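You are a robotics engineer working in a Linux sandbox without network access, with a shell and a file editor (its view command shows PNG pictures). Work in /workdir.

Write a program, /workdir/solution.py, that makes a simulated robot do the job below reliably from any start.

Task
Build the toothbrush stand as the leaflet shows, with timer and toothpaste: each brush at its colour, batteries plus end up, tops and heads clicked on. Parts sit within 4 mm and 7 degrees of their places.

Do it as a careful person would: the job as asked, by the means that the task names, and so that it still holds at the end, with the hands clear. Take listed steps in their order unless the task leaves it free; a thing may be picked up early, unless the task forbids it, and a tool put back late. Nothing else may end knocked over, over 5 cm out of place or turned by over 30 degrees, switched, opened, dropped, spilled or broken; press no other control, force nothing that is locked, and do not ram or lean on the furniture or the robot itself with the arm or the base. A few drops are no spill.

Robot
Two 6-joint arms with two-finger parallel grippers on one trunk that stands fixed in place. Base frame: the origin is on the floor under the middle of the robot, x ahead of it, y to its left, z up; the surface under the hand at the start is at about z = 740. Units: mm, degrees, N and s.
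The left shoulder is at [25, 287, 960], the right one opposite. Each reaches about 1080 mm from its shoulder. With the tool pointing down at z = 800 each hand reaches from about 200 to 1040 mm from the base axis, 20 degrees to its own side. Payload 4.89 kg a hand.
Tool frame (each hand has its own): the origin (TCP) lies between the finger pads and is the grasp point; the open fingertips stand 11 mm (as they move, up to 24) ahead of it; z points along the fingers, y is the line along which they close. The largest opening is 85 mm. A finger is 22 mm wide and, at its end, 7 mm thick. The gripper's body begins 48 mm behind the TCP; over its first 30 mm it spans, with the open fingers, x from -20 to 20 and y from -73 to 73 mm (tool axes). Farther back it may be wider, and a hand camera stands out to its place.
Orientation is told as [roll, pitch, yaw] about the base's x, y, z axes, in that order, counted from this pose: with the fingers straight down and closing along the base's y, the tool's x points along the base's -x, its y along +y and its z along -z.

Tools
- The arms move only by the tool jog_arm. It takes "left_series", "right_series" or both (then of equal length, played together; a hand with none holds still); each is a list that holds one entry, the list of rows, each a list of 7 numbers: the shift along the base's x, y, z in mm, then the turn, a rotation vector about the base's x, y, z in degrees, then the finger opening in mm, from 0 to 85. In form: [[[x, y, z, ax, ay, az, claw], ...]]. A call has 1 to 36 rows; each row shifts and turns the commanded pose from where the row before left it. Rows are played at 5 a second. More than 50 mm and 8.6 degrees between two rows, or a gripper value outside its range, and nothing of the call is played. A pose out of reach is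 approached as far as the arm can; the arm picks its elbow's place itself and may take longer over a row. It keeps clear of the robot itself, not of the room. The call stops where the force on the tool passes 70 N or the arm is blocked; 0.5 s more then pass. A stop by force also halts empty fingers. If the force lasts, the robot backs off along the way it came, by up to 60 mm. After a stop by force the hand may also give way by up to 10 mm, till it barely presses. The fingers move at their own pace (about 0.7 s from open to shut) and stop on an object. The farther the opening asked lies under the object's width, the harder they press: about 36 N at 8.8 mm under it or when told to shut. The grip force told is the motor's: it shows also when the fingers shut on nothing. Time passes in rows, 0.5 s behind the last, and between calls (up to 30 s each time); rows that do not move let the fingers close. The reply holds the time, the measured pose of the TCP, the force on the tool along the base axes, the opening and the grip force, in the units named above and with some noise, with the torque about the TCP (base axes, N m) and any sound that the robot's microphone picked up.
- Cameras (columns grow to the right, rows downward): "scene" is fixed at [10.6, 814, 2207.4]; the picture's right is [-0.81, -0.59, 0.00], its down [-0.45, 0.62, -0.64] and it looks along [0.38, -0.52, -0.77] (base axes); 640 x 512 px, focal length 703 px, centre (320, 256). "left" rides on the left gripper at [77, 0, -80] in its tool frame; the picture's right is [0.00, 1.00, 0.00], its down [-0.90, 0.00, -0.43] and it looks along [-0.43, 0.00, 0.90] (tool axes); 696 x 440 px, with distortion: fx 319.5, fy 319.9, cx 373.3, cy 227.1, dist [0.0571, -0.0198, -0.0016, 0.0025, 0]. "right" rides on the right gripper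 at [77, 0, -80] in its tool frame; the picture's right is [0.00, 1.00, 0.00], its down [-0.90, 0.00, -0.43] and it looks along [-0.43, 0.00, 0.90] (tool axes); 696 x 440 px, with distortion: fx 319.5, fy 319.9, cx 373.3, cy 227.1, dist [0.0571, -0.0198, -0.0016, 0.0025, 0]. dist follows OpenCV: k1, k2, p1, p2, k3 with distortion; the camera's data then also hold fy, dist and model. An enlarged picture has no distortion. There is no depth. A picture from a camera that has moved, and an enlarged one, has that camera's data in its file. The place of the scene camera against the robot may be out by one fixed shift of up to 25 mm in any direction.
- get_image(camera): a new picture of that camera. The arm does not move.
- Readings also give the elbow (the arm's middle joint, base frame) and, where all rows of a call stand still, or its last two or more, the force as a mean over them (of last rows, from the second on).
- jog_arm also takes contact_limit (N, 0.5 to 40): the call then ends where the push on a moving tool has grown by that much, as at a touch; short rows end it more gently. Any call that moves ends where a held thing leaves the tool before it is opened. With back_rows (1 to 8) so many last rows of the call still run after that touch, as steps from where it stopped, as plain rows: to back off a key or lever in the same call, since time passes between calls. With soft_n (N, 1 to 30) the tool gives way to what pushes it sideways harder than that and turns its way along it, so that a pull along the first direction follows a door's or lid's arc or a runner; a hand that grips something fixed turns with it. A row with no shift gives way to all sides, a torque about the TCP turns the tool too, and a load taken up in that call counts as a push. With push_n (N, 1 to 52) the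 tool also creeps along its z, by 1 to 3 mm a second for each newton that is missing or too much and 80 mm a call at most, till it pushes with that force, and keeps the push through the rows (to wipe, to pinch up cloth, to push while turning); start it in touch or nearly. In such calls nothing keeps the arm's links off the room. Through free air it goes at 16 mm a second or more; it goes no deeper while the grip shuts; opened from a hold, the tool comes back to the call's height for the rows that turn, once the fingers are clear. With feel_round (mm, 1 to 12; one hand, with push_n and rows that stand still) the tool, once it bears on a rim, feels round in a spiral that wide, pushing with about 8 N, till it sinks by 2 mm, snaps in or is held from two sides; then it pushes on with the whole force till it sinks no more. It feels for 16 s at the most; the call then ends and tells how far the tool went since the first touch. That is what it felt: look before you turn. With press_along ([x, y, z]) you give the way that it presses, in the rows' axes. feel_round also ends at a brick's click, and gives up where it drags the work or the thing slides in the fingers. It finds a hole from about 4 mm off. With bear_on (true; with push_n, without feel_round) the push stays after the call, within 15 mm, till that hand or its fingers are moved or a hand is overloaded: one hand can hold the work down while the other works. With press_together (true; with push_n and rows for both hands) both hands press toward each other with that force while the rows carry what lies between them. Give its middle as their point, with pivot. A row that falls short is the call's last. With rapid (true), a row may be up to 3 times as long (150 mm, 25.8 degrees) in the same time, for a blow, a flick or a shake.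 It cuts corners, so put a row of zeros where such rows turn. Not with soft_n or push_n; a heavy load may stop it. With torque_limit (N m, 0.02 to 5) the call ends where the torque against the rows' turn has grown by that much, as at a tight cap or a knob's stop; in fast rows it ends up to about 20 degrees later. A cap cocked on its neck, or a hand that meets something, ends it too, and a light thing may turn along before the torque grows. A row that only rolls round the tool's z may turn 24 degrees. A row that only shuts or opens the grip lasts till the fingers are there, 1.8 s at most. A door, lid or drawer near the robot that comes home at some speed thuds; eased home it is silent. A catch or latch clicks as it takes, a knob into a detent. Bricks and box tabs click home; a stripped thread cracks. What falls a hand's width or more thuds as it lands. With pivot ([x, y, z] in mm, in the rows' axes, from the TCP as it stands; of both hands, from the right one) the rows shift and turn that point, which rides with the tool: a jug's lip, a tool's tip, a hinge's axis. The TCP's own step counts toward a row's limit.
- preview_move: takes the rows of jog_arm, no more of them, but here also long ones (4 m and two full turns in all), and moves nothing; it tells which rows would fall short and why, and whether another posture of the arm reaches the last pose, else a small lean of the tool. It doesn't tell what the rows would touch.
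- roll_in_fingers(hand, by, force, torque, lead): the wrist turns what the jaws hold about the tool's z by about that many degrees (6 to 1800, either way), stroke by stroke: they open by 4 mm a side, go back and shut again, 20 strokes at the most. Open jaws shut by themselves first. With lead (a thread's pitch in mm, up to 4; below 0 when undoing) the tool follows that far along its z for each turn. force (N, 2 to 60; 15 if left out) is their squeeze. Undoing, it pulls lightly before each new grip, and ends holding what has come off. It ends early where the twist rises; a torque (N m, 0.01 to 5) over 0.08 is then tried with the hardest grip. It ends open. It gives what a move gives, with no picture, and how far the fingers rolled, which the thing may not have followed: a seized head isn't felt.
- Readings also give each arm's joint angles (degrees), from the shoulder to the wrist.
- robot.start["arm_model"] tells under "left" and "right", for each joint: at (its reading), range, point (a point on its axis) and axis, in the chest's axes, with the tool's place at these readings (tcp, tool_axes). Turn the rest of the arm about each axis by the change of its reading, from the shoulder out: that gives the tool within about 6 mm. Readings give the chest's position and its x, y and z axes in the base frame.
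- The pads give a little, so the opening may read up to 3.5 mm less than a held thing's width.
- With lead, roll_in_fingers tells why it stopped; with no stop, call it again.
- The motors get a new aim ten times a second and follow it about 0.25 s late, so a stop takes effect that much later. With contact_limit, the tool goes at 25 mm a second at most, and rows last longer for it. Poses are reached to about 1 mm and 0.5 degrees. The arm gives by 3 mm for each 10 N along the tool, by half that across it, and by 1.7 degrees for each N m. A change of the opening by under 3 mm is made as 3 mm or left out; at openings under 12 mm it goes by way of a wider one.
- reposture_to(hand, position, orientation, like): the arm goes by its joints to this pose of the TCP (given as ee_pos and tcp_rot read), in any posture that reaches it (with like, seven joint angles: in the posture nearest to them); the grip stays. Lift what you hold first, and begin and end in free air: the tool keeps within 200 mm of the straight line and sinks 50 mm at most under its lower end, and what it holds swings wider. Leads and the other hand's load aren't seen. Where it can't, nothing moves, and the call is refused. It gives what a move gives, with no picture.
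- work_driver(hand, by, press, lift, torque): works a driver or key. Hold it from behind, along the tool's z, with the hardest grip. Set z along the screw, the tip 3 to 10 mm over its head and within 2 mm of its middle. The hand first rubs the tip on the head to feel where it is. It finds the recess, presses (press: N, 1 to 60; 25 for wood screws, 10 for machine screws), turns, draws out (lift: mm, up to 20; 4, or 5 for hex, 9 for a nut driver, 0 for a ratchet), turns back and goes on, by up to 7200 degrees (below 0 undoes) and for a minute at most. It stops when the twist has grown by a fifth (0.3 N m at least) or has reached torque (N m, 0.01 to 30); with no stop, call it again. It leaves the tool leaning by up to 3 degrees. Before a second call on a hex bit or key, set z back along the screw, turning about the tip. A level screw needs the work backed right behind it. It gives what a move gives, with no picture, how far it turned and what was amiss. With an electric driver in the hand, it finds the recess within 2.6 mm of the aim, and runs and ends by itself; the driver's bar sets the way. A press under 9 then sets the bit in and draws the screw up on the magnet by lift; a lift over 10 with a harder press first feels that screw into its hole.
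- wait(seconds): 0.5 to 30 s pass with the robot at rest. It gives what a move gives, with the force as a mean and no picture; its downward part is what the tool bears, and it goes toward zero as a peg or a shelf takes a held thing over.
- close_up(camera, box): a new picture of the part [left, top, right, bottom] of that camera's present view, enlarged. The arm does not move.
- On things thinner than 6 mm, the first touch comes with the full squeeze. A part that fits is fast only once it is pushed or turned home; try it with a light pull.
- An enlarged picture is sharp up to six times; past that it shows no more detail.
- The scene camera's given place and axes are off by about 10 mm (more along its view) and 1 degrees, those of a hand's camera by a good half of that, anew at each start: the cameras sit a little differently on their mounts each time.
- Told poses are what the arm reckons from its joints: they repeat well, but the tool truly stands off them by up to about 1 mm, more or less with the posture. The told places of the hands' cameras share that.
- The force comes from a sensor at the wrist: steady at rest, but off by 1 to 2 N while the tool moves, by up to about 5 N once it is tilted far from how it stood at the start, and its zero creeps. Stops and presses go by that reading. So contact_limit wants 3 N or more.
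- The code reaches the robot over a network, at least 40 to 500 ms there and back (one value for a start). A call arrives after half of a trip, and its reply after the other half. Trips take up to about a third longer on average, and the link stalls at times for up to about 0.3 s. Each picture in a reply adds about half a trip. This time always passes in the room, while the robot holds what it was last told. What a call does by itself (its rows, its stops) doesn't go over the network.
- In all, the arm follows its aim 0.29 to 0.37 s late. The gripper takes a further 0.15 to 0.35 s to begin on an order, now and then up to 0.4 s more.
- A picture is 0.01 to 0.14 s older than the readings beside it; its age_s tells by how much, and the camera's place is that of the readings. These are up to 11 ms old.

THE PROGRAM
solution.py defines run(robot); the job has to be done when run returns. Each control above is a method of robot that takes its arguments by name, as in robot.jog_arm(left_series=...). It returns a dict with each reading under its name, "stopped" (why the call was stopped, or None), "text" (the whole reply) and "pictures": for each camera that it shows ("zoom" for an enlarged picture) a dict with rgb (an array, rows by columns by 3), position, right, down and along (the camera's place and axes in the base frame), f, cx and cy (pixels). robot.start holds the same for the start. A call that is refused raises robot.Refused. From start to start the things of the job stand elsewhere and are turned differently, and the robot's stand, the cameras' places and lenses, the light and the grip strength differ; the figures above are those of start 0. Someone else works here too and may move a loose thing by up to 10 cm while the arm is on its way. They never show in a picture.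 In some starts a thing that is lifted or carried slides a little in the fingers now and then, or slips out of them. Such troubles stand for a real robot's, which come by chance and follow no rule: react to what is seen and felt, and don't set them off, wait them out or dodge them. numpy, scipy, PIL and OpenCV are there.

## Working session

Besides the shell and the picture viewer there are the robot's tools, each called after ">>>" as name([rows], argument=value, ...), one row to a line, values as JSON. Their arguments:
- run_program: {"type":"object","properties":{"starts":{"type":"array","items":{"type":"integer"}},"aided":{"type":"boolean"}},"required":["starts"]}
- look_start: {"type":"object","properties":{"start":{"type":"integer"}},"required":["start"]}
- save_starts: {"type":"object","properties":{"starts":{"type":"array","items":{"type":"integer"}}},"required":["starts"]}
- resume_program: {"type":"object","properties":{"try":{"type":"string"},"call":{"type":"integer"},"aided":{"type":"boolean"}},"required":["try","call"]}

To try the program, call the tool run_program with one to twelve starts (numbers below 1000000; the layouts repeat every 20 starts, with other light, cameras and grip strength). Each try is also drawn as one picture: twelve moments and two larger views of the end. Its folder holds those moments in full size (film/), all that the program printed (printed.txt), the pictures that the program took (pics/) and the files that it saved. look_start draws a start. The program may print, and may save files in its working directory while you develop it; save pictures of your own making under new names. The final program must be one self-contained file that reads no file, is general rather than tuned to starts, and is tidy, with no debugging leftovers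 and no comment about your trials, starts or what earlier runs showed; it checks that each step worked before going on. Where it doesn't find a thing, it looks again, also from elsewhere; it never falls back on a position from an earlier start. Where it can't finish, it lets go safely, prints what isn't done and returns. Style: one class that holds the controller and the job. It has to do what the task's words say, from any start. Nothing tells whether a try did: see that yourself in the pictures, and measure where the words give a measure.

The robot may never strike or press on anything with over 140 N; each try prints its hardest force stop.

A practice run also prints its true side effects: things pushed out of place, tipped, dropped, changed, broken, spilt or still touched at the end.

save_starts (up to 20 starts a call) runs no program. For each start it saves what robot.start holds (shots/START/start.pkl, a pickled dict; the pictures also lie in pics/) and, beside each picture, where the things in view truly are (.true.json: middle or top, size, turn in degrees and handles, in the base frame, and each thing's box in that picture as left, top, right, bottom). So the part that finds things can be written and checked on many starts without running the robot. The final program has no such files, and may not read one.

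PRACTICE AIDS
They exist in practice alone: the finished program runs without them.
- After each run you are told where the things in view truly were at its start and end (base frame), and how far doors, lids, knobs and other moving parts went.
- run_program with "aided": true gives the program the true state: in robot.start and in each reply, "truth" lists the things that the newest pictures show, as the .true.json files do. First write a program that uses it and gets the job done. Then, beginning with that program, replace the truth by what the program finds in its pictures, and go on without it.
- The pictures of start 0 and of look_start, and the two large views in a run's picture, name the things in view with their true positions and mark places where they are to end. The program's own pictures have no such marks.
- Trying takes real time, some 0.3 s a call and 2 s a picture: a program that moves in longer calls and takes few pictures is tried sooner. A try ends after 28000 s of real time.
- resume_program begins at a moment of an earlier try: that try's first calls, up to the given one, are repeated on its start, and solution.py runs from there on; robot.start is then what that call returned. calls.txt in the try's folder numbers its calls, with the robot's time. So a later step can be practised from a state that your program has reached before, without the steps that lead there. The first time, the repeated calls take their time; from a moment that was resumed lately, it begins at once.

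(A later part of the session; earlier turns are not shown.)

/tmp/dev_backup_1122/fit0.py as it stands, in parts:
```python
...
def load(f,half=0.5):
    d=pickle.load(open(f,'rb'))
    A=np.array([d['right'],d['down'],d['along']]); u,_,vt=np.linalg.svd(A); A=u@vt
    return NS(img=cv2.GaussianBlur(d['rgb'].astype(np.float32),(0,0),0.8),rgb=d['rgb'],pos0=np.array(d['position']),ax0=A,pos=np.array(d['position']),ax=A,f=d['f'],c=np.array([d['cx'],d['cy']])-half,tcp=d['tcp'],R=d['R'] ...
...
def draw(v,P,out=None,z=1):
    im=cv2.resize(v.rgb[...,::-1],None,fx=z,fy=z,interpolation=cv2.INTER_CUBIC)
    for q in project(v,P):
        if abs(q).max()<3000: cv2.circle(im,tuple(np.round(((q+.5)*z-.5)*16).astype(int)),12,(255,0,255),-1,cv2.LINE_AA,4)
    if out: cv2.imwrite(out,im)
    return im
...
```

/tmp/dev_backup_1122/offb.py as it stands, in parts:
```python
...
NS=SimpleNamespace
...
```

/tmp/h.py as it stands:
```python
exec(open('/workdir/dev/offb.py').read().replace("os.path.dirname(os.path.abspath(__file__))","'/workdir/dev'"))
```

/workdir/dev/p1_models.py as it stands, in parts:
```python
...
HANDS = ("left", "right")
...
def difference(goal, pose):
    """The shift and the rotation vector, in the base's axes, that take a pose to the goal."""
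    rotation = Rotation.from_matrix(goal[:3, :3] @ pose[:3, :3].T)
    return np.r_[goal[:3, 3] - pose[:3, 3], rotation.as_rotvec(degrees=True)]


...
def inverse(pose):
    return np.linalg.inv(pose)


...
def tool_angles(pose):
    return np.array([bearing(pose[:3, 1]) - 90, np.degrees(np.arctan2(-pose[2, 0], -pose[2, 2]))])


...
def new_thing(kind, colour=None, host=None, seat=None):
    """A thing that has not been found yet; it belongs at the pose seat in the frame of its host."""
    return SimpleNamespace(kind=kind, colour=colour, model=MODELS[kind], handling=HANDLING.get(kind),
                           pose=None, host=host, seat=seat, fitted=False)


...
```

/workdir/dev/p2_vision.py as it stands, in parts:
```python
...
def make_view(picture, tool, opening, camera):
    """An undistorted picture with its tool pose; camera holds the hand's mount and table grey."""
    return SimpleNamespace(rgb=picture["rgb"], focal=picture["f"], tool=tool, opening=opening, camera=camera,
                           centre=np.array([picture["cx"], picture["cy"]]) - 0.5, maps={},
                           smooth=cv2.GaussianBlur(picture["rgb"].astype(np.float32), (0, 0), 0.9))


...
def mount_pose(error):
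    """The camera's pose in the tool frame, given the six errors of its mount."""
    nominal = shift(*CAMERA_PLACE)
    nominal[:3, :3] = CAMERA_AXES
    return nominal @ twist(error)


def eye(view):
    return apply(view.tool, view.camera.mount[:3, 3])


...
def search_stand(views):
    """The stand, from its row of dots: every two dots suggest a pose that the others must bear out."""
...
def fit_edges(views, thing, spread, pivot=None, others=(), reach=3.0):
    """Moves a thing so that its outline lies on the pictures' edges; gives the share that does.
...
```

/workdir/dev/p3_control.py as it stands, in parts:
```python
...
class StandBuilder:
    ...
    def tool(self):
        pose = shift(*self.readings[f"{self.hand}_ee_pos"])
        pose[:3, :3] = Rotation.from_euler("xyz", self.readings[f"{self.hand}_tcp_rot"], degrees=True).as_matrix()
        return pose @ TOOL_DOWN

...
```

```bash
cd /workdir; for d in runs/02[89]_* runs/03[2-7]_*; do grep '^  calibrate' $d/printed.txt | sed "s/^/$(basename $d)/" ; done | awk '!s[$2 $3 $4 $5 $6 $7 $8 $9 $10]++' | cut -c1-150
```

```text
028_start0  calibrate 8 q 0.92 mount [-0.32 -2.02  6.25  0.4   0.44 -0.3 ] stand [ 694.6  -112.35  741.17] 61.67
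028_start0  calibrate 6 q 0.85 mount [-3.89  0.67  4.49 -0.16  0.31  0.41] stand [ 694.67 -112.47  740.03] 61.59
028_start104  calibrate 10 q 0.87 mount [-1.81 -0.09 -2.26 -0.06 -0.45 -0.11] stand [497.36 -89.22 739.32] -85.57
028_start104  calibrate 10 q 0.97 mount [ 3.86 -2.57  4.29  0.14  0.15  0.09] stand [497.41 -88.62 739.21] -85.58
028_start19  calibrate 9 q 0.85 mount [  2.47   5.65 -12.25  -0.26  -0.16  -0.08] stand [ 679.42 -148.82  739.94] 92.77
028_start19  calibrate 7 q 0.94 mount [ 0.87  0.68 -2.87 -0.61  0.07 -0.1 ] stand [ 680.66 -148.89  741.09] 92.76
028_start6  calibrate 8 q 0.89 mount [-0.48 -1.46 10.22 -0.43 -0.17  0.51] stand [631.7   36.95 739.53] -69.27
028_start6  calibrate 9 q 0.88 mount [-4.1  -4.72 -4.33  0.45 -0.3  -0.52] stand [631.76  37.49 739.54] -69.25
029_start110  calibrate 10 q 0.94 mount [-6.66 -4.82 -1.87  0.3  -0.15 -0.48] stand [547.83   6.96 739.97] -102.07
029_start110  calibrate 10 q 0.87 mount [-5.79 -0.23  4.85 -0.05  0.14  0.51] stand [548.23   7.12 740.19] -102.16
029_start112  calibrate 7 q 0.91 mount [11.54  4.44 -7.41  0.19  0.57  0.26] stand [732.95   8.31 740.99] -84.13
029_start112  calibrate 7 q 0.86 mount [-2.42 -2.65 -2.29  0.67 -0.09  0.74] stand [733.84   7.93 741.15] -84.36
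029_start114  calibrate 9 q 0.95 mount [ 0.9  -3.8   3.9   0.11 -0.04  0.6 ] stand [572.41  46.87 739.94] -96.43
029_start114  calibrate 10 q 0.93 mount [ 0.83  4.19 -8.13  0.7   0.46 -0.36] stand [572.52  47.1  740.35] -96.46
029_start115  calibrate 9 q 0.89 mount [ 0.16 -0.03  5.38  0.18 -0.65  0.21] stand [571.01  65.32 739.02] -89.27
029_start115  calibrate 10 q 0.96 mount [-0.87 -2.56  4.02  0.18 -0.6   0.46] stand [571.2   65.9  740.02] -89.34
029_start117  calibrate 10 q 0.86 mount [-1.6   1.4  -1.73 -0.13  0.9  -0.38] stand [485.58 -83.02 739.89] -87.17
029_start117  calibrate 10 q 0.92 mount [ 1.81  4.38  4.85  0.06 -0.19  0.09] stand [483.91 -84.89 740.14] -87.38
029_start118  calibrate 10 q 0.85 mount [-9.89 -0.56  7.65  0.21 -0.12  0.08] stand [573.15 -28.95 739.75] -95.22
029_start118  calibrate 9 q 0.89 mount [ 2.62  0.61  0.81  0.61  0.59 -0.11] stand [573.06 -28.43 739.89] -95.23
032_start118  calibrate 10 q 0.84 mount [-9.83 -0.55  7.14  0.19 -0.11  0.09] stand [573.16 -28.82 740.08] -95.24
032_start118  calibrate 9 q 0.91 mount [ 3.03  0.13  0.7   0.53  0.51 -0.11] stand [573.13 -28.5  740.27] -95.22
032_start121  calibrate 10 q 0.92 mount [ 0.99  1.08  9.78 -0.25  0.36  0.14] stand [560.14 -17.7  740.  ] -87.86
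032_start121  calibrate 10 q 0.90 mount [ 5.09 -0.06 -2.57 -0.16  0.2  -0.23] stand [559.65 -17.34 740.2 ] -87.81
032_start122  calibrate 10 q 0.91 mount [ 0.79 -4.38 -6.11  0.95  0.32 -0.44] stand [524.75 -98.79 739.59] -90.67
032_start122  calibrate 9 q 0.90 mount [ 4.75 -1.62 -6.92  0.09  0.19 -0.02] stand [525.25 -98.67 740.2 ] -90.63
032_start123  calibrate 10 q 0.95 mount [-3.39 -1.13  0.9  -0.52 -0.14 -0.01] stand [572.38  -4.76 739.97] -44.97
032_start123  calibrate 10 q 0.96 mount [-1.7  -2.96 -4.57 -0.16 -0.37  0.09] stand [572.84  -4.87 740.1 ] -45.02
032_start125  calibrate 10 q 0.79 mount [-3.03  1.94  7.75 -0.75  0.03 -0.02] stand [633.18 -85.82 740.63] 90.72
032_start125  calibrate 8 q 0.83 mount [ 2.44  3.21  8.46 -0.38  0.3   0.24] stand [632.73 -85.78 740.09] 90.77
032_start128  calibrate 10 q 0.93 mount [ 5.64  4.33 -2.67 -0.06  0.01  0.17] stand [537.07  37.63 739.79] -85.37
032_start128  calibrate 10 q 0.93 mount [ 1.28  0.52 -7.33 -0.26  0.43  0.4 ] stand [537.13  37.54 740.16] -85.37
033_start129  calibrate 10 q 0.97 mount [-2.22 -0.98  3.3   0.65  0.16  0.57] stand [543.05  -4.78 740.19] -89.97
033_start129  calibrate 10 q 0.89 mount [ 5.02 -6.81  0.31 -0.29 -0.8   0.33] stand [543.19  -5.03 740.26] -90.00
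033_start131  calibrate 9 q 0.92 mount [  8.12   1.79 -11.4   -0.08  -0.24  -0.11] stand [632.21 -98.5  740.71] -92.06
033_start131  calibrate 9 q 0.94 mount [-9.51  2.87  7.18 -0.43  0.08 -0.36] stand [632.03 -98.06 739.2 ] -92.07
033_start133  calibrate 10 q 0.88 mount [ 0.06 -0.79  1.5   0.31  0.3   0.43] stand [466.98 -24.29 739.5 ] -88.39
033_start133  calibrate 10 q 0.87 mount [ 6.55 -1.59  1.35  0.12  0.22 -0.42] stand [467.47 -24.45 739.94] -88.20
033_start136  calibrate 8 q 0.97 mount [ 0.96  5.47  5.35 -0.37  0.15  0.64] stand [687.56 -27.36 739.9 ] -70.85
033_start136  calibrate 8 q 0.94 mount [ 1.2  -2.98 -4.03 -0.42  0.07 -0.04] stand [687.   -27.43 739.75] -70.85
034_start129  calibrate 10 q 0.97 mount [-1.52 -1.07  2.83  0.61  0.09  0.68] stand [543.04  -4.98 740.92] -90.09
034_start129  calibrate 10 q 0.89 mount [ 5.1  -7.06  0.13 -0.3  -0.79  0.3 ] stand [543.21  -5.1  740.47] -89.98
034_start131  calibrate 9 q 0.91 mount [  8.26   1.94 -11.67  -0.09  -0.29  -0.06] stand [632.38 -98.58 740.77] -92.10
034_start131  calibrate 9 q 0.92 mount [-9.1   2.74  7.25 -0.44  0.02 -0.38] stand [632.04 -97.94 739.36] -92.05
034_start133  calibrate 10 q 0.88 mount [ 0.26 -0.86  2.02  0.33  0.23  0.37] stand [466.99 -24.29 739.27] -88.31
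034_start133  calibrate 10 q 0.85 mount [ 6.56 -1.81  1.35  0.11  0.2  -0.42] stand [467.61 -24.59 739.86] -88.22
034_start136  calibrate 8 q 0.96 mount [ 0.58  5.38  4.55 -0.4   0.24  0.61] stand [687.55 -27.12 740.56] -70.85
034_start136  calibrate 8 q 0.93 mount [ 0.53 -3.12 -5.07 -0.41  0.25 -0.08] stand [687.04 -27.4  740.31] -70.84
035_start145  calibrate 10 q 0.93 mount [ 5.18 -5.37 -2.13  0.23 -0.39 -0.19] stand [633.73 -87.26 739.41] 90.73
035_start145  calibrate 8 q 0.89 mount [-1.18  5.09 -2.54  0.48  0.14 -0.16] stand [632.8  -86.07 739.64] 90.81
035_start149  calibrate 10 q 0.95 mount [-4.06 -3.85  1.71  0.39  0.    0.39] stand [542.9   -4.78 740.59] -90.01
035_start149  calibrate 10 q 0.87 mount [-4.78  1.53 -3.22 -0.36 -0.46  0.55] stand [543.23  -4.93 739.23] -89.99
035_start151  calibrate 9 q 0.90 mount [-3.45  2.84  1.   -0.1   0.45 -0.31] stand [632.06 -98.17 740.31] -92.07
035_start151  calibrate 9 q 0.83 mount [-6.61 -4.04  6.73  0.26  0.39  0.27] stand [632.61 -97.89 741.48] -92.00
035_start153  calibrate 10 q 0.92 mount [ 4.08  3.45 -2.18  0.23  0.37  0.34] stand [466.94 -24.6  739.99] -88.32
035_start153  calibrate 10 q 0.93 mount [ 1.28 -4.31 -1.72  0.41  0.59 -0.13] stand [467.09 -23.75 739.26] -88.14
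035_start156  calibrate 8 q 0.85 mount [ 6.67  0.18 -5.64  0.17 -0.28 -0.79] stand [687.06 -28.11 739.44] -70.88
035_start156  calibrate 8 q 0.92 mount [ 7.74  2.12 -2.87 -0.24  0.21 -0.1 ] stand [687.16 -27.69 738.34] -70.90
035_start159  calibrate 9 q 0.93 mount [  7.53  -4.04 -11.45  -0.86  -0.2    0.24] stand [ 680.22 -148.87  740.04] 92.77
035_start159  calibrate 7 q 0.96 mount [-3.09  0.25  5.15 -0.07  0.03  0.06] stand [ 680.21 -149.32  739.87] 92.87
037_start140  calibrate 8 q 0.92 mount [-3.31 -0.27 -5.07 -0.39 -0.12  0.25] stand [ 694.68 -112.67  741.55] 61.58
037_start140  calibrate 6 q 0.78 mount [  8.25   0.98 -16.82   0.23  -0.05   0.49] stand [ 694.59 -111.04  745.4 ] 61.59
037_start144  calibrate 10 q 0.94 mount [ 4.7   0.32 -5.85 -0.2  -0.01  0.14] stand [497.27 -89.   740.19] -85.52
037_start144  calibrate 10 q 0.95 mount [ 0.82 11.67 -1.32  0.07  0.04  0.03] stand [497.95 -87.82 739.37] -85.47
037_start146  calibrate 8 q 0.95 mount [  1.97 -10.69  -0.52   0.72   0.58  -0.18] stand [631.89  37.13 739.52] -69.23
037_start146  calibrate 9 q 0.92 mount [ 2.08 -0.89  8.78 -0.45  0.41  0.26] stand [631.75  37.2  740.44] -69.18
037_start147  calibrate 10 q 0.92 mount [ 1.59  5.25 -0.91 -0.39 -0.31  0.3 ] stand [543.26 -54.81 739.81] -89.92
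037_start147  calibrate 10 q 0.97 mount [ 1.54  3.81  0.24 -0.24 -0.03  0.07] stand [543.26 -54.77 739.72] -90.00
037_start156  calibrate 8 q 0.93 mount [ 7.04 -0.91 -4.09  0.01 -0.38 -0.91] stand [686.89 -28.07 738.33] -70.79
037_start156  calibrate 8 q 0.89 mount [ 7.49  2.05 -4.01 -0.24  0.28 -0.14] stand [687.18 -27.61 739.34] -70.86
037_start159  calibrate 9 q 0.93 mount [  7.22  -3.32 -11.48  -0.74  -0.17   0.28] stand [ 680.36 -149.02  740.08] 92.80
037_start159  calibrate 7 q 0.95 mount [-3.08  0.44  5.09 -0.1  -0.02  0.24] stand [ 680.36 -149.07  739.77] 92.67
```

```bash
cd /workdir/dev; sed -n 1,215p p2_vision.py
```

```text
# ---------------------------------------------------------------- pictures

def make_view(picture, tool, opening, camera):
    """An undistorted picture with its tool pose; camera holds the hand's mount and table grey."""
    return SimpleNamespace(rgb=picture["rgb"], focal=picture["f"], tool=tool, opening=opening, camera=camera,
                           centre=np.array([picture["cx"], picture["cy"]]) - 0.5, maps={},
                           smooth=cv2.GaussianBlur(picture["rgb"].astype(np.float32), (0, 0), 0.9))


def table_grey(views):
    """The table's colour in these pictures: that of most of their colourless pixels."""
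    pixels = np.vstack([view.rgb[60:280:4, 100:600:4].reshape(-1, 3) for view in views]).astype(float)
    return np.median(pixels[(pixels.min(1) > 0.72 * pixels.max(1)) & (pixels.max(1) > 40)], axis=0)


def mount_pose(error):
    """The camera's pose in the tool frame, given the six errors of its mount."""
    nominal = shift(*CAMERA_PLACE)
    nominal[:3, :3] = CAMERA_AXES
    return nominal @ twist(error)


def eye(view):
    return apply(view.tool, view.camera.mount[:3, 3])


def project(view, points):
    local = apply(inverse(view.tool @ view.camera.mount), points)
    return local[..., :2] / np.maximum(local[..., 2:], 1.0) * view.focal + view.centre


def rays(view, pixels):
    flat = (np.asarray(pixels, float) - view.centre) / view.focal
    return unit(np.concatenate([flat, np.ones_like(flat[..., :1])], -1) @ (view.tool @ view.camera.mount)[:3, :3].T)


def at_height(view, pixels, z):
    """Where the rays through these pixels cross the level z."""
    way, start = rays(view, pixels), eye(view)
    return start + way * (z - start[2]) / np.minimum(way[..., 2:], -0.05)


def sample(image, pixels, mode=cv2.INTER_LINEAR):
    pixels = pixels.astype(np.float32)
    return cv2.remap(image, pixels[..., 0], pixels[..., 1], mode)


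def behind_fingers(view, points, margin):
    boxes = hand_boxes(view.opening)[:7] + np.array([-margin, margin])[:, None]
    start = apply(inverse(view.tool), points)
    way = view.camera.mount[:3, 3] - start + 1e-9
    low, high = (boxes[:, :1] - start) / way, (boxes[:, 1:] - start) / way
    enter, leave = np.minimum(low, high).max(-1), np.maximum(low, high).min(-1)
    return ((enter < leave) & (leave > 0)).any(0)


def hidden(view, points, things, steps=RAY_STEPS):
    """Which points the things hide from the camera."""
    path = points[:, None] + unit(eye(view) - points)[:, None] * steps[:, None]
    result = np.zeros(len(points), bool)
    for thing in things:
        if len(points) and np.linalg.norm(path[::4, ::4] - middle(thing), axis=-1).min() < \
                thing.model.height / 2 + thing.model.rows[:, 1].max() + 15:
            result |= inside(thing, path).any(1)
    return result


def colour_maps(view):
    """How surely (0 to 255) each pixel shows each colour, or "white", or is "clear" of the fingers."""
    if not view.maps:
        height, width = view.rgb.shape[:2]
        pixels = grid(np.linspace(0, height, 56), np.linspace(0, width, 88))[:, ::-1]
        free = ~behind_fingers(view, eye(view) + 300 * rays(view, pixels), 3.0)
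        maps = {"clear": cv2.resize(free.reshape(56, 88).astype(np.float32), (width, height)) * view.rgb.any(-1)}
        balanced = view.smooth * (0.47 / view.camera.grey).astype(np.float32)
        hue, saturation, value = cv2.split(cv2.cvtColor(balanced, cv2.COLOR_RGB2HSV))
        maps["white"] = ramp(saturation, 0.3, 0.2) * (0.3 * ramp(value, 0.22, 0.32) + 0.7 * ramp(value, 0.5, 0.62))
        for colour, (centre, spread) in HUES.items():
            faintest = 0.33 if centre < 60 else 0.2
            maps[colour] = (ramp(np.abs(wrap(hue - centre)), 1.3 * spread, 0.8 * spread) * ramp(value, 0.03, 0.08)
                            * ramp(saturation, faintest - 0.08, faintest + 0.08))
        view.maps = {colour: (255 * values).astype(np.uint8) for colour, values in maps.items()}
    return view.maps


def shade(view, colour, pixels):
    return sample(colour_maps(view)[colour], pixels) / np.float32(255)


def blobs(view, colour):
    """The middles of a colour's patches, in pixels."""
    mask = (np.minimum(colour_maps(view)[colour], colour_maps(view)["clear"]) > 127).astype(np.uint8)
    _, _, stats, centres = cv2.connectedComponentsWithStats(mask)
    side = np.sqrt(stats[1:, cv2.CC_STAT_AREA]) / view.focal
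    return centres[1:][(side > 0.008) & (side < 0.45)]


# ---------------------------------------------------------------- finding things by their colours

def magnification(view, point):
    """Pixels to the mm at a point; 0 if it lies outside the picture."""
    size = np.array(view.rgb.shape[1::-1])
    in_picture = np.all(np.abs(project(view, point) - size / 2) < size / 2 + 30)
    return in_picture * view.focal / np.linalg.norm(point - eye(view))


def likeness(views, thing, moves=np.zeros((1, 3)), others=()):
    """How well the pictures show a part's colours (0 to 1) after each of these shifts."""
    model, pick = thing.model, (slice(None, None, 2), slice(None, None, 4))
    points = apply(thing.pose, model.points[pick].reshape(-1, 3))
    faces, paints = model.faces[pick].reshape(-1, 3) @ thing.pose[:3, :3].T, model.paints[pick].ravel()
    light = 0.3 + 0.7 * ramp(unit(faces)[:, 2], 0.2, 0.8)
    centre = apply(thing.pose, model.marks[0])
    halo = centre + circle(0, model.rows[0, 1] + 12, count=12)[:, :3]
    shown = {paint: np.zeros(len(moves)) for paint in {"own", "tuft", "white"} & set(paints) | {"halo"}}
    seen = {paint: np.zeros(len(moves)) for paint in shown}
    for view in views:
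        detail = magnification(view, centre) ** 2
        if not detail:
            continue
        area = (faces * unit(eye(view) - points)).sum(1)
        area[area > 0] *= ~hidden(view, points[area > 0], [thing, *others], RAY_STEPS[::2])
        for paint in shown:
            chosen = (area > 0) & (paints == paint)
            spots, weights = (halo, np.ones(len(halo))) if paint == "halo" else (points[chosen], area[chosen])
            if len(spots):
                pixels = project(view, spots + moves[:, None])
                weights = shade(view, "clear", pixels) * weights * detail
                values = shade(view, "white" if paint == "white" else thing.colour, pixels)
                if paint == "white":
                    values = np.minimum(values / light[chosen], 1.0)
                shown[paint] += (weights * values).sum(1)
                seen[paint] += weights.sum(1)
    share = {paint: shown[paint] / (seen[paint] + 1.5) for paint in shown}
    if "tuft" in share:
        share["own"] = 0.5 * share["own"] + 0.5 * share["tuft"] + 0.1 * share["own"] * 1.5 / (seen["tuft"] + 1.5)
    return share["own"] * share.get("white", 1.0) * (1 - share["halo"] ** 2)


def tint(views, colour, points):
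    """The share of the pictures that show a colour at any of the points, among those that see them."""
    shown = seen = 0.0
    for view in views:
        pixels = project(view, points[None])
        clear = shade(view, "clear", pixels) * magnification(view, points.mean(0)) ** 2
        shown += (clear * shade(view, colour, pixels)).max()
        seen += clear.mean()
    return shown / (seen + 0.05)


def erase(views, colours, points):
    """Takes colours out of the pictures within the outline of the points, as a known thing explains them."""
    for view, colour in itertools.product(views, colours):
        hull = cv2.convexHull(np.clip(project(view, points), -5000, 5000).astype(np.int32))
        cv2.fillConvexPoly(colour_maps(view)[colour], hull, 0)
        cv2.polylines(colour_maps(view)[colour], [hull], True, 0, 5)


def explain(views, thing):
    """Takes a known thing's colour out of the pictures; green has a yellow fringe against wood."""
    if thing.colour:
        erase(views, [thing.colour] + ["yellow"] * (thing.colour == "green"), cloud(thing))


def rest_poses(kind, tumbled):
    """How a part rests at the start, or, if it may have tumbled, also lying and on top of other things."""
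    model, poses = MODELS[kind], []
    yaws = [0] if model.is_round else range(0, 360 if kind == "head" else 180, 30)
    rolls = {"paste": [90], "head": [0, 90, 180, 270]}.get(kind, [0])
    for floor in (0, 14, 32) if tumbled else [RACK_HEIGHT * (kind == "head")]:
        poses += [shift(z=TABLE + floor) @ turn(z=yaw) for yaw in yaws]
        if tumbled or kind == "top":
            poses += [shift(z=TABLE + floor + model.rows[0, 1]) @ turn(z=heading) @ turn(y=90 + DROOPS.get(kind, 0))
                      @ turn(z=roll) for heading in range(0, 360, 20) for roll in rolls]
    return poses


def climb(views, thing, others, free=False):
    """Shifts and turns a part to where its colours fit best; if free, it may also rise and tip. Gives that fit."""
    score, upright = 0.0, lean(thing.pose) < 10
    for step, swing in [(3.0, 15.0)] * 2 * free + [(2.5, 10.0), (1.5, 5.0), (0.7, 2.5)]:
        moves = grid(*[np.arange(-2, 3) * step] * 2, np.arange(-free, free + 1) * step)
        axes = [] if thing.model.is_round and upright else [np.array([0, 0, 1.0])]
        axes += [unit(np.cross(thing.pose[:3, 2], [0, 0, 1]))] if free and not upright else []
        pivot, trials = shift(*apply(thing.pose, thing.model.marks[0])), []
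        for angles in [np.zeros(3)] + [side * swing * axis for axis in axes for side in (-1, 1)]:
            trial = moved(thing, pivot @ turn(*angles) @ inverse(pivot) @ thing.pose)
            scores = likeness(views, trial, moves, others)
            trials.append((scores.max(), shift(*moves[scores.argmax()]) @ trial.pose))
        score, thing.pose = max(trials, key=lambda trial: trial[0])
    return score


def judge(views, thing, others, free=False):
    """Refines a guess at a part's pose by colours and then by edges; gives how well both bear it out."""
    colours = climb(views, thing, others, free)
    nearest = sorted(views, key=lambda view: -magnification(view, middle(thing)))[:4]
    spread = np.array([1.5, 1.5, 1.5, 4, 4, 4]) * [1, 1, free, *[free and lean(thing.pose) > 10] * 2, 1] + 0.01
    return colours ** 0.5 * fit_edges(nearest, thing, spread, others=others) if colours > 0.1 else 0.0


def end_mark(view, part):
    """How plainly (0 to 1) a picture shows what tells a part's ends apart: the timer's sand, a barrel's black seal."""
    if part.kind == "timer":
        return max(tint([view], colour, apply(part.pose, [[0, 0, 22]])) for colour in ("orange", "wood"))
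    if part.kind != "barrel":
        return 0.0
    facing = unit(apply(inverse(part.pose), eye(view)) * [1, 1, 0])
    pixels = project(view, apply(part.pose, 9.4 * facing + grid([0], [0], np.arange(43, 63, 0.5))))[None]
    value, own = sample(view.smooth, pixels)[0].max(-1) + 1, shade(view, part.colour, pixels)[0]
    return float(((1 - value[4:-4] / np.minimum(value[:-8], value[8:])).clip(0) * own[:-8] * own[8:]).max())
```

```bash
cd /workdir/dev; sed -n 215,500p p2_vision.py; ls ../runs/037_start140 | head -30; ls ../runs/037_start140/pics | head -30
```

```text
def measure_lying(views, part, others):
    """Measures a lying part in close-ups, with either end taken for its foot; gives how well the likelier way fits."""
    results = []
    for pose, free in itertools.product([part.pose, part.pose @ shift(z=part.model.height) @ turn(x=180)], (False, True)):
        trial = moved(part, pose)
        colours = climb(views, trial, others, free)
        for reach in (6.0, 3.0):
            score = colours ** 0.5 * fit_edges(views, trial, [3, 3, 3, 6, 6, 6], others=others, reach=reach)
        results.append((score + sum(end_mark(view, trial) > 0.3 for view in views), score, trial.pose))
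    _, score, part.pose = max(results, key=lambda result: result[0])
    return score


def has_other_colour(view, part):
    """Whether a picture shows a part of a brush in another brush's colour."""
    fits = {colour: likeness([view], SimpleNamespace(**{**vars(part), "colour": colour}))[0] for colour in COLOURS}
    return max(fits.values()) > fits[part.colour] + 0.1


def search_part(views, part, others, rests, area, scenery, free):
    """The best match, as (score, pose), for a part in any of these rest poses at any patch of its colour.

    Patches outside the area are passed over, and so are those that the scenery, older pictures, also shows.
    """
    if not views:
        return 0.0, None
    trials, moves = [], grid(*[np.arange(-8, 9, 4.0)] * 2, [0])
    patches = [(view, blobs(view, part.colour)) for view in views]
    for mark in part.model.marks:
        for height, poses in itertools.groupby(rests, lambda pose: round(apply(pose, [0, 0, mark[2]])[2])):
            poses = list(poses)
            seeds = np.vstack([at_height(view, pixels, height) for view, pixels in patches])
            while len(seeds):
                near = np.linalg.norm(seeds - seeds[0], axis=1) < 10
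                seed, seeds = seeds[near].mean(0), seeds[~near]
                if (depth_within(area, seed) < 0 or np.hypot(*seed[:2]) > REACH or any(inside(other, seed) for other in others)
                        or tint(views, part.colour, seed + moves) < 0.3 or tint(scenery, part.colour, seed + moves) > 0.5):
                    continue
                guesses = [moved(part, shift(*(seed - apply(pose, mark))[:2]) @ pose) for pose in poses]
                scores = np.array([likeness(views, guess, moves) for guess in guesses])
                order = np.argsort(-scores.max(1))
                reversed_ones = [k for k in order if np.sum(poses[k][:3, :3] * poses[order[0]][:3, :3]) < 0]
                for k in [order[0], *reversed_ones[:1]]:
                    trials.append((scores[k].max(), moved(part, shift(*moves[scores[k].argmax()]) @ guesses[k].pose)))
    trials = sorted(trials, key=lambda trial: -trial[0])[:5]
    results = [(judge(views, trial, others, free), trial.pose) for score, trial in trials if score > 0.4 * trials[0][0]]
    return max(results, key=lambda result: result[0], default=(0.0, None))


def overhead(views, colour, z, area=None):
    """A plan of the workplace at the level z (rows along x, 2 mm each): where the pictures show a colour."""
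    xs, ys = np.meshgrid(np.arange(150.0, 1150.0, 2), np.arange(-900.0, 900.0, 2), indexing="ij")
    points, shown, seen = np.stack([xs, ys, np.full_like(xs, z)], -1), 0.0, 0.0
    for view in views:
        pixels = project(view, points)
        weight = shade(view, "clear", pixels) * (400 / np.linalg.norm(points - eye(view), axis=-1)) ** 2
        shown, seen = shown + weight * shade(view, colour, pixels), seen + weight
    plan = (shown / (seen + 0.02)).astype(np.float32)
    if area is not None:
        plan *= cv2.fillConvexPoly(np.zeros_like(plan), ((area - points[0, 0, :2]) / 2)[..., ::-1].astype(np.int32), 1.0)
    return plan, points


def match_plan(plan, points, pattern, half, yaws):
    """The score and level pose at which a pattern, a function of local x and y, fits a plan best."""
    xs, ys = np.meshgrid(*[np.arange(-half, half + 1, 2.0)] * 2, indexing="ij")
    results = []
    for yaw in yaws:
        cos, sin = np.cos(np.radians(yaw)), np.sin(np.radians(yaw))
        kernel = pattern(cos * xs + sin * ys, cos * ys - sin * xs).astype(np.float32)
        kernel = np.where(kernel > 0, kernel / kernel[kernel > 0].sum(), kernel / -kernel[kernel < 0].sum())
        fit = cv2.filter2D(plan, -1, kernel, borderType=cv2.BORDER_REPLICATE)
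        place = points[np.unravel_index(fit.argmax(), fit.shape)]
        results.append((float(fit.max()), shift(*place) @ turn(z=yaw)))
    return max(results, key=lambda result: result[0])


def search_liner(views):
    """The liner: a white bar with darker holes and a darker surround."""
    def pattern(x, y):
        hole = np.min([np.hypot(x - slot, y) for slot in SLOTS.values()], 0)
        outside = np.maximum(abs(x) - 110, abs(y) - 20)
        return 1.0 * ((outside < -2) & (hole > 14)) - 3.0 * (hole < 12) - 1.0 * ((outside > 3) & (outside < 12))
    plan, points = overhead(views, "white", TABLE + 32)
    score, pose = match_plan(plan, points, pattern, 126, range(0, 180, 3))
    return score, shift(z=-32) @ pose


def search_leaflet(views, others):
    """The foot of the leaflet: a long white edge that faces the robot."""
    def pattern(x, y):
        return 1.0 * ((abs(y) < 205) & (x > 2) & (x < 60)) - 1.0 * (
            ((abs(y) < 205) & (x < -2) & (x > -24)) | ((abs(abs(y) - 245) < 15) & (abs(x - 15) < 15)))
    plan, points = overhead(views, "white", TABLE + 3)
    for other in others:
        plan[inside(other, points + [0, 0, 10], -25.0)] = 0.3
    return match_plan(np.maximum(plan, 0.3), points, pattern, 266, range(-60, 61, 3))


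def search_table(views):
    """The outline of the table's top: the hull of the largest colourless patch."""
    plan, points = overhead(views, "white", TABLE)
    mask = cv2.morphologyEx((plan > 0.2).astype(np.uint8), cv2.MORPH_OPEN, np.ones((9, 9), np.uint8))
    _, labels, stats, _ = cv2.connectedComponentsWithStats(mask)
    patch = labels == 1 + stats[1:, cv2.CC_STAT_AREA].argmax()
    return cv2.convexHull(points[patch][:, :2].astype(np.float32))


def depth_within(hull, point):
    """How far a point lies inside an outline."""
    return cv2.pointPolygonTest(hull, (float(point[0]), float(point[1])), True)


def search_rack(views, area, last):
    """The rack: of the two wooden bars, the one near its last pose, or at first the one with the white heads on it."""
    def pattern(x, y):
        outside = np.maximum(abs(x) - 90, abs(y) - 23)
        return 1.0 * (outside < -2) - 1.0 * ((outside > 5) & (outside < 14))
    plan, points = overhead(views, "wood", TABLE + RACK_HEIGHT, area)
    white, bars = overhead(views, "white", TABLE + RACK_HEIGHT + 66)[0], []
    for _ in range(2):
        score, pose = match_plan(plan, points, pattern, 110, range(0, 180, 4))
        local = np.abs(apply(inverse(pose), points))
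        plan[(local[..., 0] < 100) & (local[..., 1] < 35)] = 0.0
        heads = np.percentile(white[(local[..., 0] < 75) & (local[..., 1] < 12)], 90)
        bars.append((heads if last is None else score - np.linalg.norm(pose[:2, 3] - last[:2, 3]) / 300, pose))
    return max(bars, key=lambda bar: bar[0])[1]


def search_stand(views):
    """The stand, from its row of dots: every two dots suggest a pose that the others must bear out."""
    dots = np.array([[x, DOT_Y, 26.0] for x in SLOTS.values()])
    between = np.array([[x, y, 26.0] for x in (-143, -110, -55, 0, 55, 110, 143) for y in (DOT_Y, -DOT_Y)])
    best = (0.0, None)
    for view in views:
        spots = [at_height(view, blobs(view, colour), TABLE + 26) for colour in COLOURS]
        for i, j in itertools.combinations(range(4), 2):
            for first, second in itertools.product(spots[i], spots[j]):
                if abs(np.linalg.norm(second - first) / (dots[j, 0] - dots[i, 0]) - 1) > 0.07:
                    continue
                pose = (shift(*(first + second) / 2) @ turn(z=bearing(second - first))
                        @ shift(*-(dots[i] + dots[j]) / 2))
                misses = [np.linalg.norm(seen - dot, axis=1).min(initial=99.0)
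                          for seen, dot in zip(spots, apply(pose, dots))]
                stone = shade(view, "white", project(view, apply(pose, between))[None]).mean()
                score = float(np.mean(ramp(np.array(misses), 7.0, 1.0)) * (0.5 + 0.5 * stone))
                best = max(best, (score, pose), key=lambda result: result[0])
    return best


def search_patches(views, colour, area):
    """Points on each flat thing of a colour that is wider than any part."""
    plan, points = overhead(views, colour, TABLE + 14, area)
    mask = cv2.morphologyEx((plan > 0.4).astype(np.uint8), cv2.MORPH_CLOSE, np.ones((7, 7), np.uint8))
    mask = cv2.morphologyEx(mask, cv2.MORPH_OPEN, cv2.getStructuringElement(cv2.MORPH_ELLIPSE, (17, 17)))
    count, labels, stats, _ = cv2.connectedComponentsWithStats(mask)
    return [points[::3, ::3][labels[::3, ::3] == label] + [0, 0, 4] for label in range(1, count)
            if stats[label, cv2.CC_STAT_AREA] > 800]


# ---------------------------------------------------------------- measuring things by their edges

def outline(view, thing, others):
    """The visible points of a thing's edges and silhouette, and their tangents."""
    model, edges = thing.model, thing.model.edges
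    if model.points is not None:
        facing = (model.faces * (apply(inverse(thing.pose), eye(view)) - model.points)).sum(-1)
        after = np.roll(facing, -1, 1)
        level, k = np.nonzero((facing * after < 0) & (np.abs(model.rises[..., 2]) > 0.5))
        share = (facing[level, k] / (facing[level, k] - after[level, k]))[:, None]
        points = (1 - share) * model.points[level, k] + share * np.roll(model.points, -1, 1)[level, k]
        edges = np.vstack([edges, np.c_[points, model.rises[level, k]]])
    points, tangents = apply(thing.pose, edges[:, :3]), edges[:, 3:] @ thing.pose[:3, :3].T
    pixels, size = project(view, points), np.array(view.rgb.shape[1::-1])
    keep = np.all((pixels > 5) & (pixels < size - 6), axis=1) & ~behind_fingers(view, points, 0.7)
    keep[keep] = ~hidden(view, points[keep], [thing, *others])
    return points[keep], tangents[keep]


def edge_profiles(view, points, tangents, reach):
    """How sharply the picture changes across each outline point, up to reach mm to either side."""
    pixels = project(view, points)
    along = unit(project(view, points + 0.05 * tangents) - pixels)
    normals = along[:, ::-1] * [-1, 1]
    scale = view.focal / apply(inverse(view.tool @ view.camera.mount), points.mean(0))[2]
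    half = int(max(2.5, reach * scale) * 2) + 2
    steps = np.arange(-half, half + 1) * 0.5
    across = pixels[:, None] + steps[:, None] * normals[:, None]
    colours = sum(sample(view.smooth, across + side * along[:, None], cv2.INTER_CUBIC) for side in (-1.5, 0, 1.5))
    sharpness = np.linalg.norm(colours[:, 2:] - colours[:, :-2], axis=-1) * 40 / view.camera.grey.mean()
    return SimpleNamespace(points=points, pixels=pixels, normals=normals, scale=scale,
                           steps=steps[1:-1], sharpness=sharpness)


def nearest_edges(profiles, expected, width):
    """For each profile, the place in pixels of the likeliest edge near the expected one, or NaN."""
    left, centre, right = (profiles.sharpness[:, k:k + len(profiles.steps) - 2] for k in range(3))
    places = profiles.steps[1:-1] + 0.25 * (left - right) / np.minimum(left - 2 * centre + right, -1e-6)
    merit = np.sqrt(np.minimum(centre, 25)) * np.exp(-((places - expected[:, None]) / width) ** 2)
    merit = np.where((centre > left) & (centre >= right) & (centre > 2.5), merit, 0.0)
    return np.where(merit.max(1) > 0.1, places[np.arange(len(places)), merit.argmax(1)], np.nan)


def fit_edges(views, thing, spread, pivot=None, others=(), reach=3.0):
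    """Moves a thing so that its outline lies on the pictures' edges; gives the share that does.

    spread holds the expected error of its pose, as three shifts and three turns of the pivot pose.
    """
    pivot = shift(*middle(thing)) if pivot is None else pivot
    start, spread, error, share = thing.pose, np.array(spread, float), np.zeros(6), 0.0
    for stage, span in enumerate((reach, reach / 2, 1.0, 0.7)):
        found = []
        for view in views:
            points, tangents = outline(view, thing, others)
            if len(points) > 8:
                profiles = edge_profiles(view, points, tangents, span)
                nudged = [apply(pivot @ twist(0.01 * axis) @ inverse(pivot), points) for axis in np.eye(6)]
                profiles.slopes = ((project(view, np.array(nudged)) - profiles.pixels) * profiles.normals).sum(-1).T * 100
                found.append(profiles)
        if not found:
            return 0.0
        step = best_guess(found, spread, reach) if stage == 0 else np.zeros(6)
        slopes = np.vstack([profiles.slopes / profiles.scale for profiles in found])
        for width in (1.0, 0.7, 0.5, 0.5):
            gaps = np.concatenate([nearest_edges(p, p.slopes @ step, max(1.5, width * p.scale)) / p.scale for p in found])
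            weights = np.nan_to_num(1 / (1 + ((gaps - slopes @ step) / (0.4 * width)) ** 2)) / 0.5 ** 2
            step = np.linalg.solve((slopes.T * weights) @ slopes + np.diag(spread ** -2),
                                   (slopes.T * weights) @ np.nan_to_num(gaps) - error / spread ** 2)
        error += step
        thing.pose = pivot @ twist(error) @ inverse(pivot) @ start
        limit = np.concatenate([np.full(len(p.points), max(0.35, 0.7 / p.scale)) for p in found])
        share = float(np.mean(np.abs(gaps - slopes @ step) < limit))
    return share


def best_guess(found, spread, reach):
    """Of many random small moves, the one that lays the most outline points on edges."""
    guesses = np.random.default_rng(0).normal(size=(3000, 6)) * np.minimum(spread, [reach / 2] * 3 + [2 * reach] * 3)
    guesses[:1000] *= 0.4
    merit = 0.0
    for profiles in found:
        edges = np.sqrt(np.minimum(profiles.sharpness, 16))
        edges[:, [0, -1]] = edges.mean()
        index = np.clip(np.rint((guesses @ profiles.slopes.T - profiles.steps[0]) * 2), 0, edges.shape[1] - 1)
        merit = merit + edges[np.arange(len(edges)), index.astype(int)].sum(1)
    return guesses[np.argmax(merit)]


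def calibrate(views, stand):
    """Finds a hand camera's mount and the stand's pose from pictures of the stand.

    Gives the share of the stand's edges that the worst picture bears out; 0 if too few show it.
    """
    camera, start, solution = views[0].camera, stand.pose, np.zeros(10)
    spread = np.array([6, 6, 6, 0.7, 0.7, 0.7, 50, 50, 0.6, 50])

    def set_up(values):
        camera.mount = mount_pose(values[:6])
        stand.pose = shift(*values[6:9]) @ shift(z=TABLE - start[2, 3]) @ start @ turn(z=values[9])

    def misses(values):
        set_up(values)
        return [((project(view, apply(stand.pose, local)) - seen) * normals).sum(-1) / scale
                for view, local, seen, normals, scale in matches]

    matches = []
    for view in views:
        alone = moved(stand, search_stand([view])[1])
        if alone.pose is None or np.abs(difference(alone.pose, start)).max() > 30 or \
                fit_edges([view], alone, [3, 3, 10, 1.5, 1.5, 1.5], reach=4.0) < 0.5:
            continue
        profiles = edge_profiles(view, *outline(view, alone, ()), 1.0)
        gaps = nearest_edges(profiles, np.zeros(len(profiles.points)), 2.0)
        good = np.isfinite(gaps)
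        seen = profiles.pixels[good] + gaps[good, None] * profiles.normals[good]
        matches.append((view, apply(inverse(alone.pose), profiles.points[good]), seen,
                        profiles.normals[good], profiles.scale))
    if len(matches) < 4:
        return 0.0
    for loss in ("linear", "cauchy"):
        solution = least_squares(lambda values: np.concatenate([*misses(values), values / spread]),
                                 solution, loss=loss, f_scale=0.4).x
    return float(np.median([np.mean(np.abs(gaps) < 0.6) for gaps in misses(solution)]))
calls.txt
f000_confirm_liner_None.jpg
f000_confirm_liner_None.pkl
f001_grasp_liner_None.jpg
f001_grasp_liner_None.pkl
f002_measure_grip_liner_None.jpg
f002_measure_grip_liner_None.pkl
f003_measure_both_stand_None.jpg
f003_measure_both_stand_None.pkl
f004_measure_grip_liner_None.jpg
f004_measure_grip_liner_None.pkl
f005_measure_both_stand_None.jpg
f005_measure_both_stand_None.pkl
f006_measure_grip_liner_None.jpg
f006_measure_grip_liner_None.pkl
f007_confirm_liner_None.jpg
f007_confirm_liner_None.pkl
f008_grasp_liner_None.jpg
f008_grasp_liner_None.pkl
f009_measure_grip_liner_None.jpg
f009_measure_grip_liner_None.pkl
f010_measure_both_stand_None.jpg
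f010_measure_both_stand_None.pkl
f011_measure_grip_liner_None.jpg
f011_measure_grip_liner_None.pkl
f012_measure_both_stand_None.jpg
f012_measure_both_stand_None.pkl
f013_measure_grip_liner_None.jpg
f013_measure_grip_liner_None.pkl
f014_confirm_liner_None.jpg
000_left.json
000_left.png
000_right.json
000_right.png
000_scene.json
000_scene.png
005_zoom.json
005_zoom.png
008_zoom.json
008_zoom.png
012_zoom.json
012_zoom.png
016_zoom.json
016_zoom.png
021_zoom.json
021_zoom.png
024_zoom.json
024_zoom.png
028_zoom.json
028_zoom.png
032_zoom.json
032_zoom.png
036_zoom.json
036_zoom.png
040_zoom.json
040_zoom.png
044_zoom.json
044_zoom.png
048_zoom.json
048_zoom.png
```

```bash
cd /workdir/dev; cat offb.py; cat ../runs/037_start140/pics/048_zoom.json; head -55 ../runs/037_start140/calls.txt | cut -c1-150; ls ../runs/037_start140/pics | grep png | head -30 | tr '\n' ' '
```

```text
"""offline builder from a saved state: b = builder(statefile or dict)"""
import pickle,glob,json,sys,time,os
H=os.path.dirname(os.path.abspath(__file__))
exec(''.join(open(f'{H}/{p}.py').read() for p in ('p1_models','p2_vision','p3_control','p4_job')))
np.set_printoptions(precision=2,suppress=True,linewidth=200)
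NS=SimpleNamespace
def builder(st):
    if isinstance(st,str): st=pickle.load(open(st,'rb'))
    st['readings']={**st['readings']}
    robot=NS(start={**st['readings'],'arm_model':st['arms'],'pictures':{h:p|dict(rgb=np.zeros((440,696,3),np.uint8)) for h,p in st['pics'].items()}},Refused=KeyError)
    s=StandBuilder(robot)
    for h in HANDS: vars(s.cameras[h]).update(st['cams'][h])
    for t,(pose,fitted) in zip([s.stand,*s.parts],st['things']): t.pose,t.fitted=pose,fitted
    vars(s).update(st['rest']); s.held=next((t for t,h in zip(s.parts,st['held']) if h),None)
    return s
def vw(d,c):
    T=np.eye(4); T[:3,:3]=d['R']; T[:3,3]=d['tcp']; return make_view(d,T,d['opening'],c)
def lsearch(f):
    d=pickle.load(open(f,'rb')); b=builder(d['state']); b.scenery=[vw(v,b.cameras[v['hand']]) for v in d['state'].get('scenery',[])]
    return b,[vw(v,b.cameras[v['hand']]) for v in d['views']],[b.parts[i] for i in d['wanted']],d['truth']
def draw(v,things,z=1,others=()):
    im=cv2.resize(v.rgb[...,::-1],None,fx=z,fy=z,interpolation=cv2.INTER_CUBIC)
    for t in things:
        if t.pose is None: continue
        for q in project(v,outline(v,t,others)[0]):
            cv2.circle(im,tuple(np.round(((q+.5)*z-.5)*16).astype(int)),10,(255,0,255),-1,cv2.LINE_AA,4)
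    return im
def lf(f):
    d=pickle.load(open(f,'rb')); c=NS(mount=d['mount'],grey=d['grey']); v=vw(d['view'],c)
    mk=lambda b: NS(kind=b['kind'],colour=b['colour'],model=MODELS[b['kind']],pose=b['pose'])
    return NS(view=v,before=mk(d['before']),after=mk(d['after']),spread=d['spread'],pivot=d['pivot'],others=[mk(o) for o in d['others']],reach=d['reach'])
{"position": [638.0, -149.2, 1093.4], "right": [0.0008, 1.0, -0.0027], "down": [0.9958, -0.0005, 0.0914], "along": [0.0914, -0.0027, -0.9958], "f": 327.4, "cx": 375.2, "cy": 226.4, "age_s": 0.039}1 2.6 s jog_arm
2 4.8 s jog_arm
3 5.8 s wait
4 5.9 s close_up
5 8.7 s jog_arm
6 9.8 s wait
7 9.9 s close_up
8 13.3 s jog_arm
9 14.4 s wait
10 14.6 s close_up
11 17.4 s jog_arm
12 18.5 s wait
13 18.6 s close_up
14 21.2 s jog_arm
15 23.1 s jog_arm
16 24.2 s wait
17 24.3 s close_up
18 27.1 s jog_arm
19 28.2 s wait
20 28.2 s close_up
21 31.4 s jog_arm
22 32.5 s wait
23 32.6 s close_up
24 35.4 s jog_arm
25 36.5 s wait
26 36.5 s close_up
27 45.7 s jog_arm
28 46.8 s wait
29 46.8 s close_up
30 51.3 s jog_arm
31 52.3 s wait
32 52.4 s close_up
33 56.9 s jog_arm
34 57.9 s wait
35 58.0 s close_up
36 62.5 s jog_arm
37 63.5 s wait
38 63.6 s close_up
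39 69.2 s jog_arm
40 70.3 s wait
41 70.3 s close_up
42 73.0 s jog_arm
43 74.0 s wait
44 74.1 s close_up
45 77.7 s jog_arm
46 83.4 s jog_arm
47 84.5 s wait
48 84.5 s close_up
49 89.0 s jog_arm
50 90.1 s wait
51 90.1 s close_up
52 111.2 s jog_arm
53 116.0 s jog_arm
54 117.1 s wait
55 117.2 s close_up
000_left.png 000_right.png 000_scene.png 005_zoom.png 008_zoom.png 012_zoom.png 016_zoom.png 021_zoom.png 024_zoom.png 028_zoom.png 032_zoom.png 036_zoom.png 040_zoom.png 044_zoom.png 048_zoom.png 052_zoom.png 055_zoom.png 061_zoom.png 065_zoom.png 071_zoom.png 074_zoom.png 080_zoom.png 090_zoom.png 101_zoom.png 109_zoom.png 112_zoom.png 116_zoom.png 119_zoom.png 123_zoom.png 129_zoom.png 
```

```bash
cd /workdir/dev; cat > calset.py <<'EOF'
exec(open('/tmp/h.py').read())
def cal_views(d):
    """pictures of the survey of a run, by hand; truth of the stand"""
    sf=sorted(glob.glob(d+'/search_*.pkl'),key=lambda f:int(f.split('_')[-1][:-4]))
    if not sf: return None
    s=pickle.load(open(sf[0],'rb')); last=int(sf[0].split('_')[-1][:-4])
    if last>90 or len(s['views'])<8: return None
    fs={v['hand']:(round(v['f'],1),round(v['cx'],1)) for v in s['views'][:8]}
    cams={h:NS(mount=mount_pose(np.zeros(6)),grey=s['state']['cams'][h]['grey'],was=s['state']['cams'][h]['mount']) for h in HANDS}
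    out={h:[] for h in HANDS}
    for f in sorted(glob.glob(d+'/pics/*_zoom.json')):
        if int(os.path.basename(f)[:3])>last+1: break
        j=json.load(open(f)); hs=[h for h in HANDS if abs(fs[h][0]-j['f'])<.15 and abs(fs[h][1]-j['cx'])<.15]
        if len(hs)!=1: continue
        C=np.eye(4); C[:3,:3]=np.array([j['right'],j['down'],j['along']]).T; C[:3,3]=j['position']
        U,_,V=np.linalg.svd(C[:3,:3]); C[:3,:3]=U@V
        j['rgb']=cv2.imread(f[:-4]+'png')[...,::-1].copy()
        out[hs[0]].append(make_view(j,C@inverse(mount_pose(np.zeros(6))),85.0,cams[hs[0]]))
    t=[t for t in s['truth'] if 'stand' in t['name']][0]
    return out,cams,s['state']['things'][0][0],t
EOF
cat > /tmp/t20.py <<'EOF'
exec(open('/workdir/dev/calset.py').read())
out,cams,pose,t=cal_views('/workdir/runs/037_start140'); print(t)
for h in HANDS:
    print(h,len(out[h]),difference(cams[h].was,mount_pose(np.zeros(6))))
    ims=[]
    for v in out[h]:
        st=new_thing('stand'); sc,st.pose=search_stand([v]); q=0
        if st.pose is not None: q=fit_edges([v],st,[3,3,10,1.5,1.5,1.5],reach=4.0)
        print('  ',v.tool[:3,3].round(),tool_angles(v.tool).round(),'%.2f %.2f'%(sc,q),None if st.pose is None else st.pose[:3,3])
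        ims.append(draw(v,[st]))
    while len(ims)%3: ims.append(ims[0]*0)
    cv2.imwrite(f'/tmp/cal_{h}.png',np.vstack([np.hstack(ims[i:i+3]) for i in range(0,len(ims),3)]))
EOF
python /tmp/t20.py
```

```text
{'name': 'stone stand', 'centre': [695.0, -113.0, 753.0], 'size': [350.0, 80.0, 26.0], 'yaw': 62.0, 'tilt': 0, 'foot_top_z': [740.0, 766.0]}
left 0 [  8.25   0.98 -16.82   0.23  -0.05   0.49]Traceback (most recent call last):
  File "/tmp/t20.py", line 12, in <module>
    cv2.imwrite(f'/tmp/cal_{h}.png',np.vstack([np.hstack(ims[i:i+3]) for i in range(0,len(ims),3)]))
                                    ~~~~~~~~~^^^^^^^^^^^^^^^^^^^^^^^^^^^^^^^^^^^^^^^^^^^^^^^^^^^^^^
    return _nx.concatenate(arrs, 0, dtype=dtype, casting=casting)
           ~~~~~~~~~~~~~~~^^^^^^^^^^^^^^^^^^^^^^^^^^^^^^^^^^^^^^^
ValueError: need at least one array to concatenate
```

View /tmp/cal_left.png

```text
The path /tmp/cal_left.png does not exist. Please provide a valid path.
```

```bash
cd /workdir/dev; for f in ../runs/037_start140/pics/0[0-5]*_zoom.json; do python -c "
import json,sys; j=json.load(open('$f')); print('$f'[-13:],j['position'],j['f'],j['cx'],j['cy'])"; done; python -c "
import pickle; s=pickle.load(open('../runs/037_start140/search_51.pkl','rb')); print([(v['hand'],v['f'],v['cx']) for v in s['views']])"
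```

```text
005_zoom.json [399.2, 59.3, 1156.4] 327.4 375.2 226.4
008_zoom.json [608.6, 59.4, 1156.3] 327.4 375.2 226.4
012_zoom.json [609.2, 359.0, 1156.7] 327.4 375.2 226.4
016_zoom.json [398.9, 359.5, 1156.0] 327.4 375.2 226.4
021_zoom.json [397.6, -459.5, 1156.3] 327.4 375.2 226.4
024_zoom.json [608.0, -459.5, 1155.8] 327.4 375.2 226.4
028_zoom.json [607.6, -199.1, 1155.8] 327.4 375.2 226.4
032_zoom.json [398.1, -198.9, 1155.7] 327.4 375.2 226.4
036_zoom.json [678.7, -62.1, 1050.3] 327.4 375.2 226.4
040_zoom.json [617.2, -70.2, 1017.5] 327.4 375.2 226.4
044_zoom.json [678.6, -165.8, 1049.9] 327.4 375.2 226.4
048_zoom.json [638.0, -149.2, 1093.4] 327.4 375.2 226.4
052_zoom.json [631.6, -456.3, 991.6] 685.3 342.7 214.1
055_zoom.json [684.8, -515.0, 1014.9] 673.2 349.7 210.4
[('left', 327.4, np.float64(375.2)), ('left', 327.4, np.float64(375.2)), ('left', 327.4, np.float64(375.2)), ('left', 327.4, np.float64(375.2)), ('right', 327.4, np.float64(375.2)), ('right', 327.4, np.float64(375.2)), ('right', 327.4, np.float64(375.2)), ('right', 327.4, np.float64(375.2)), ('right', 685.3, np.float64(342.7)), ('right', 673.2, np.float64(349.7))]
```

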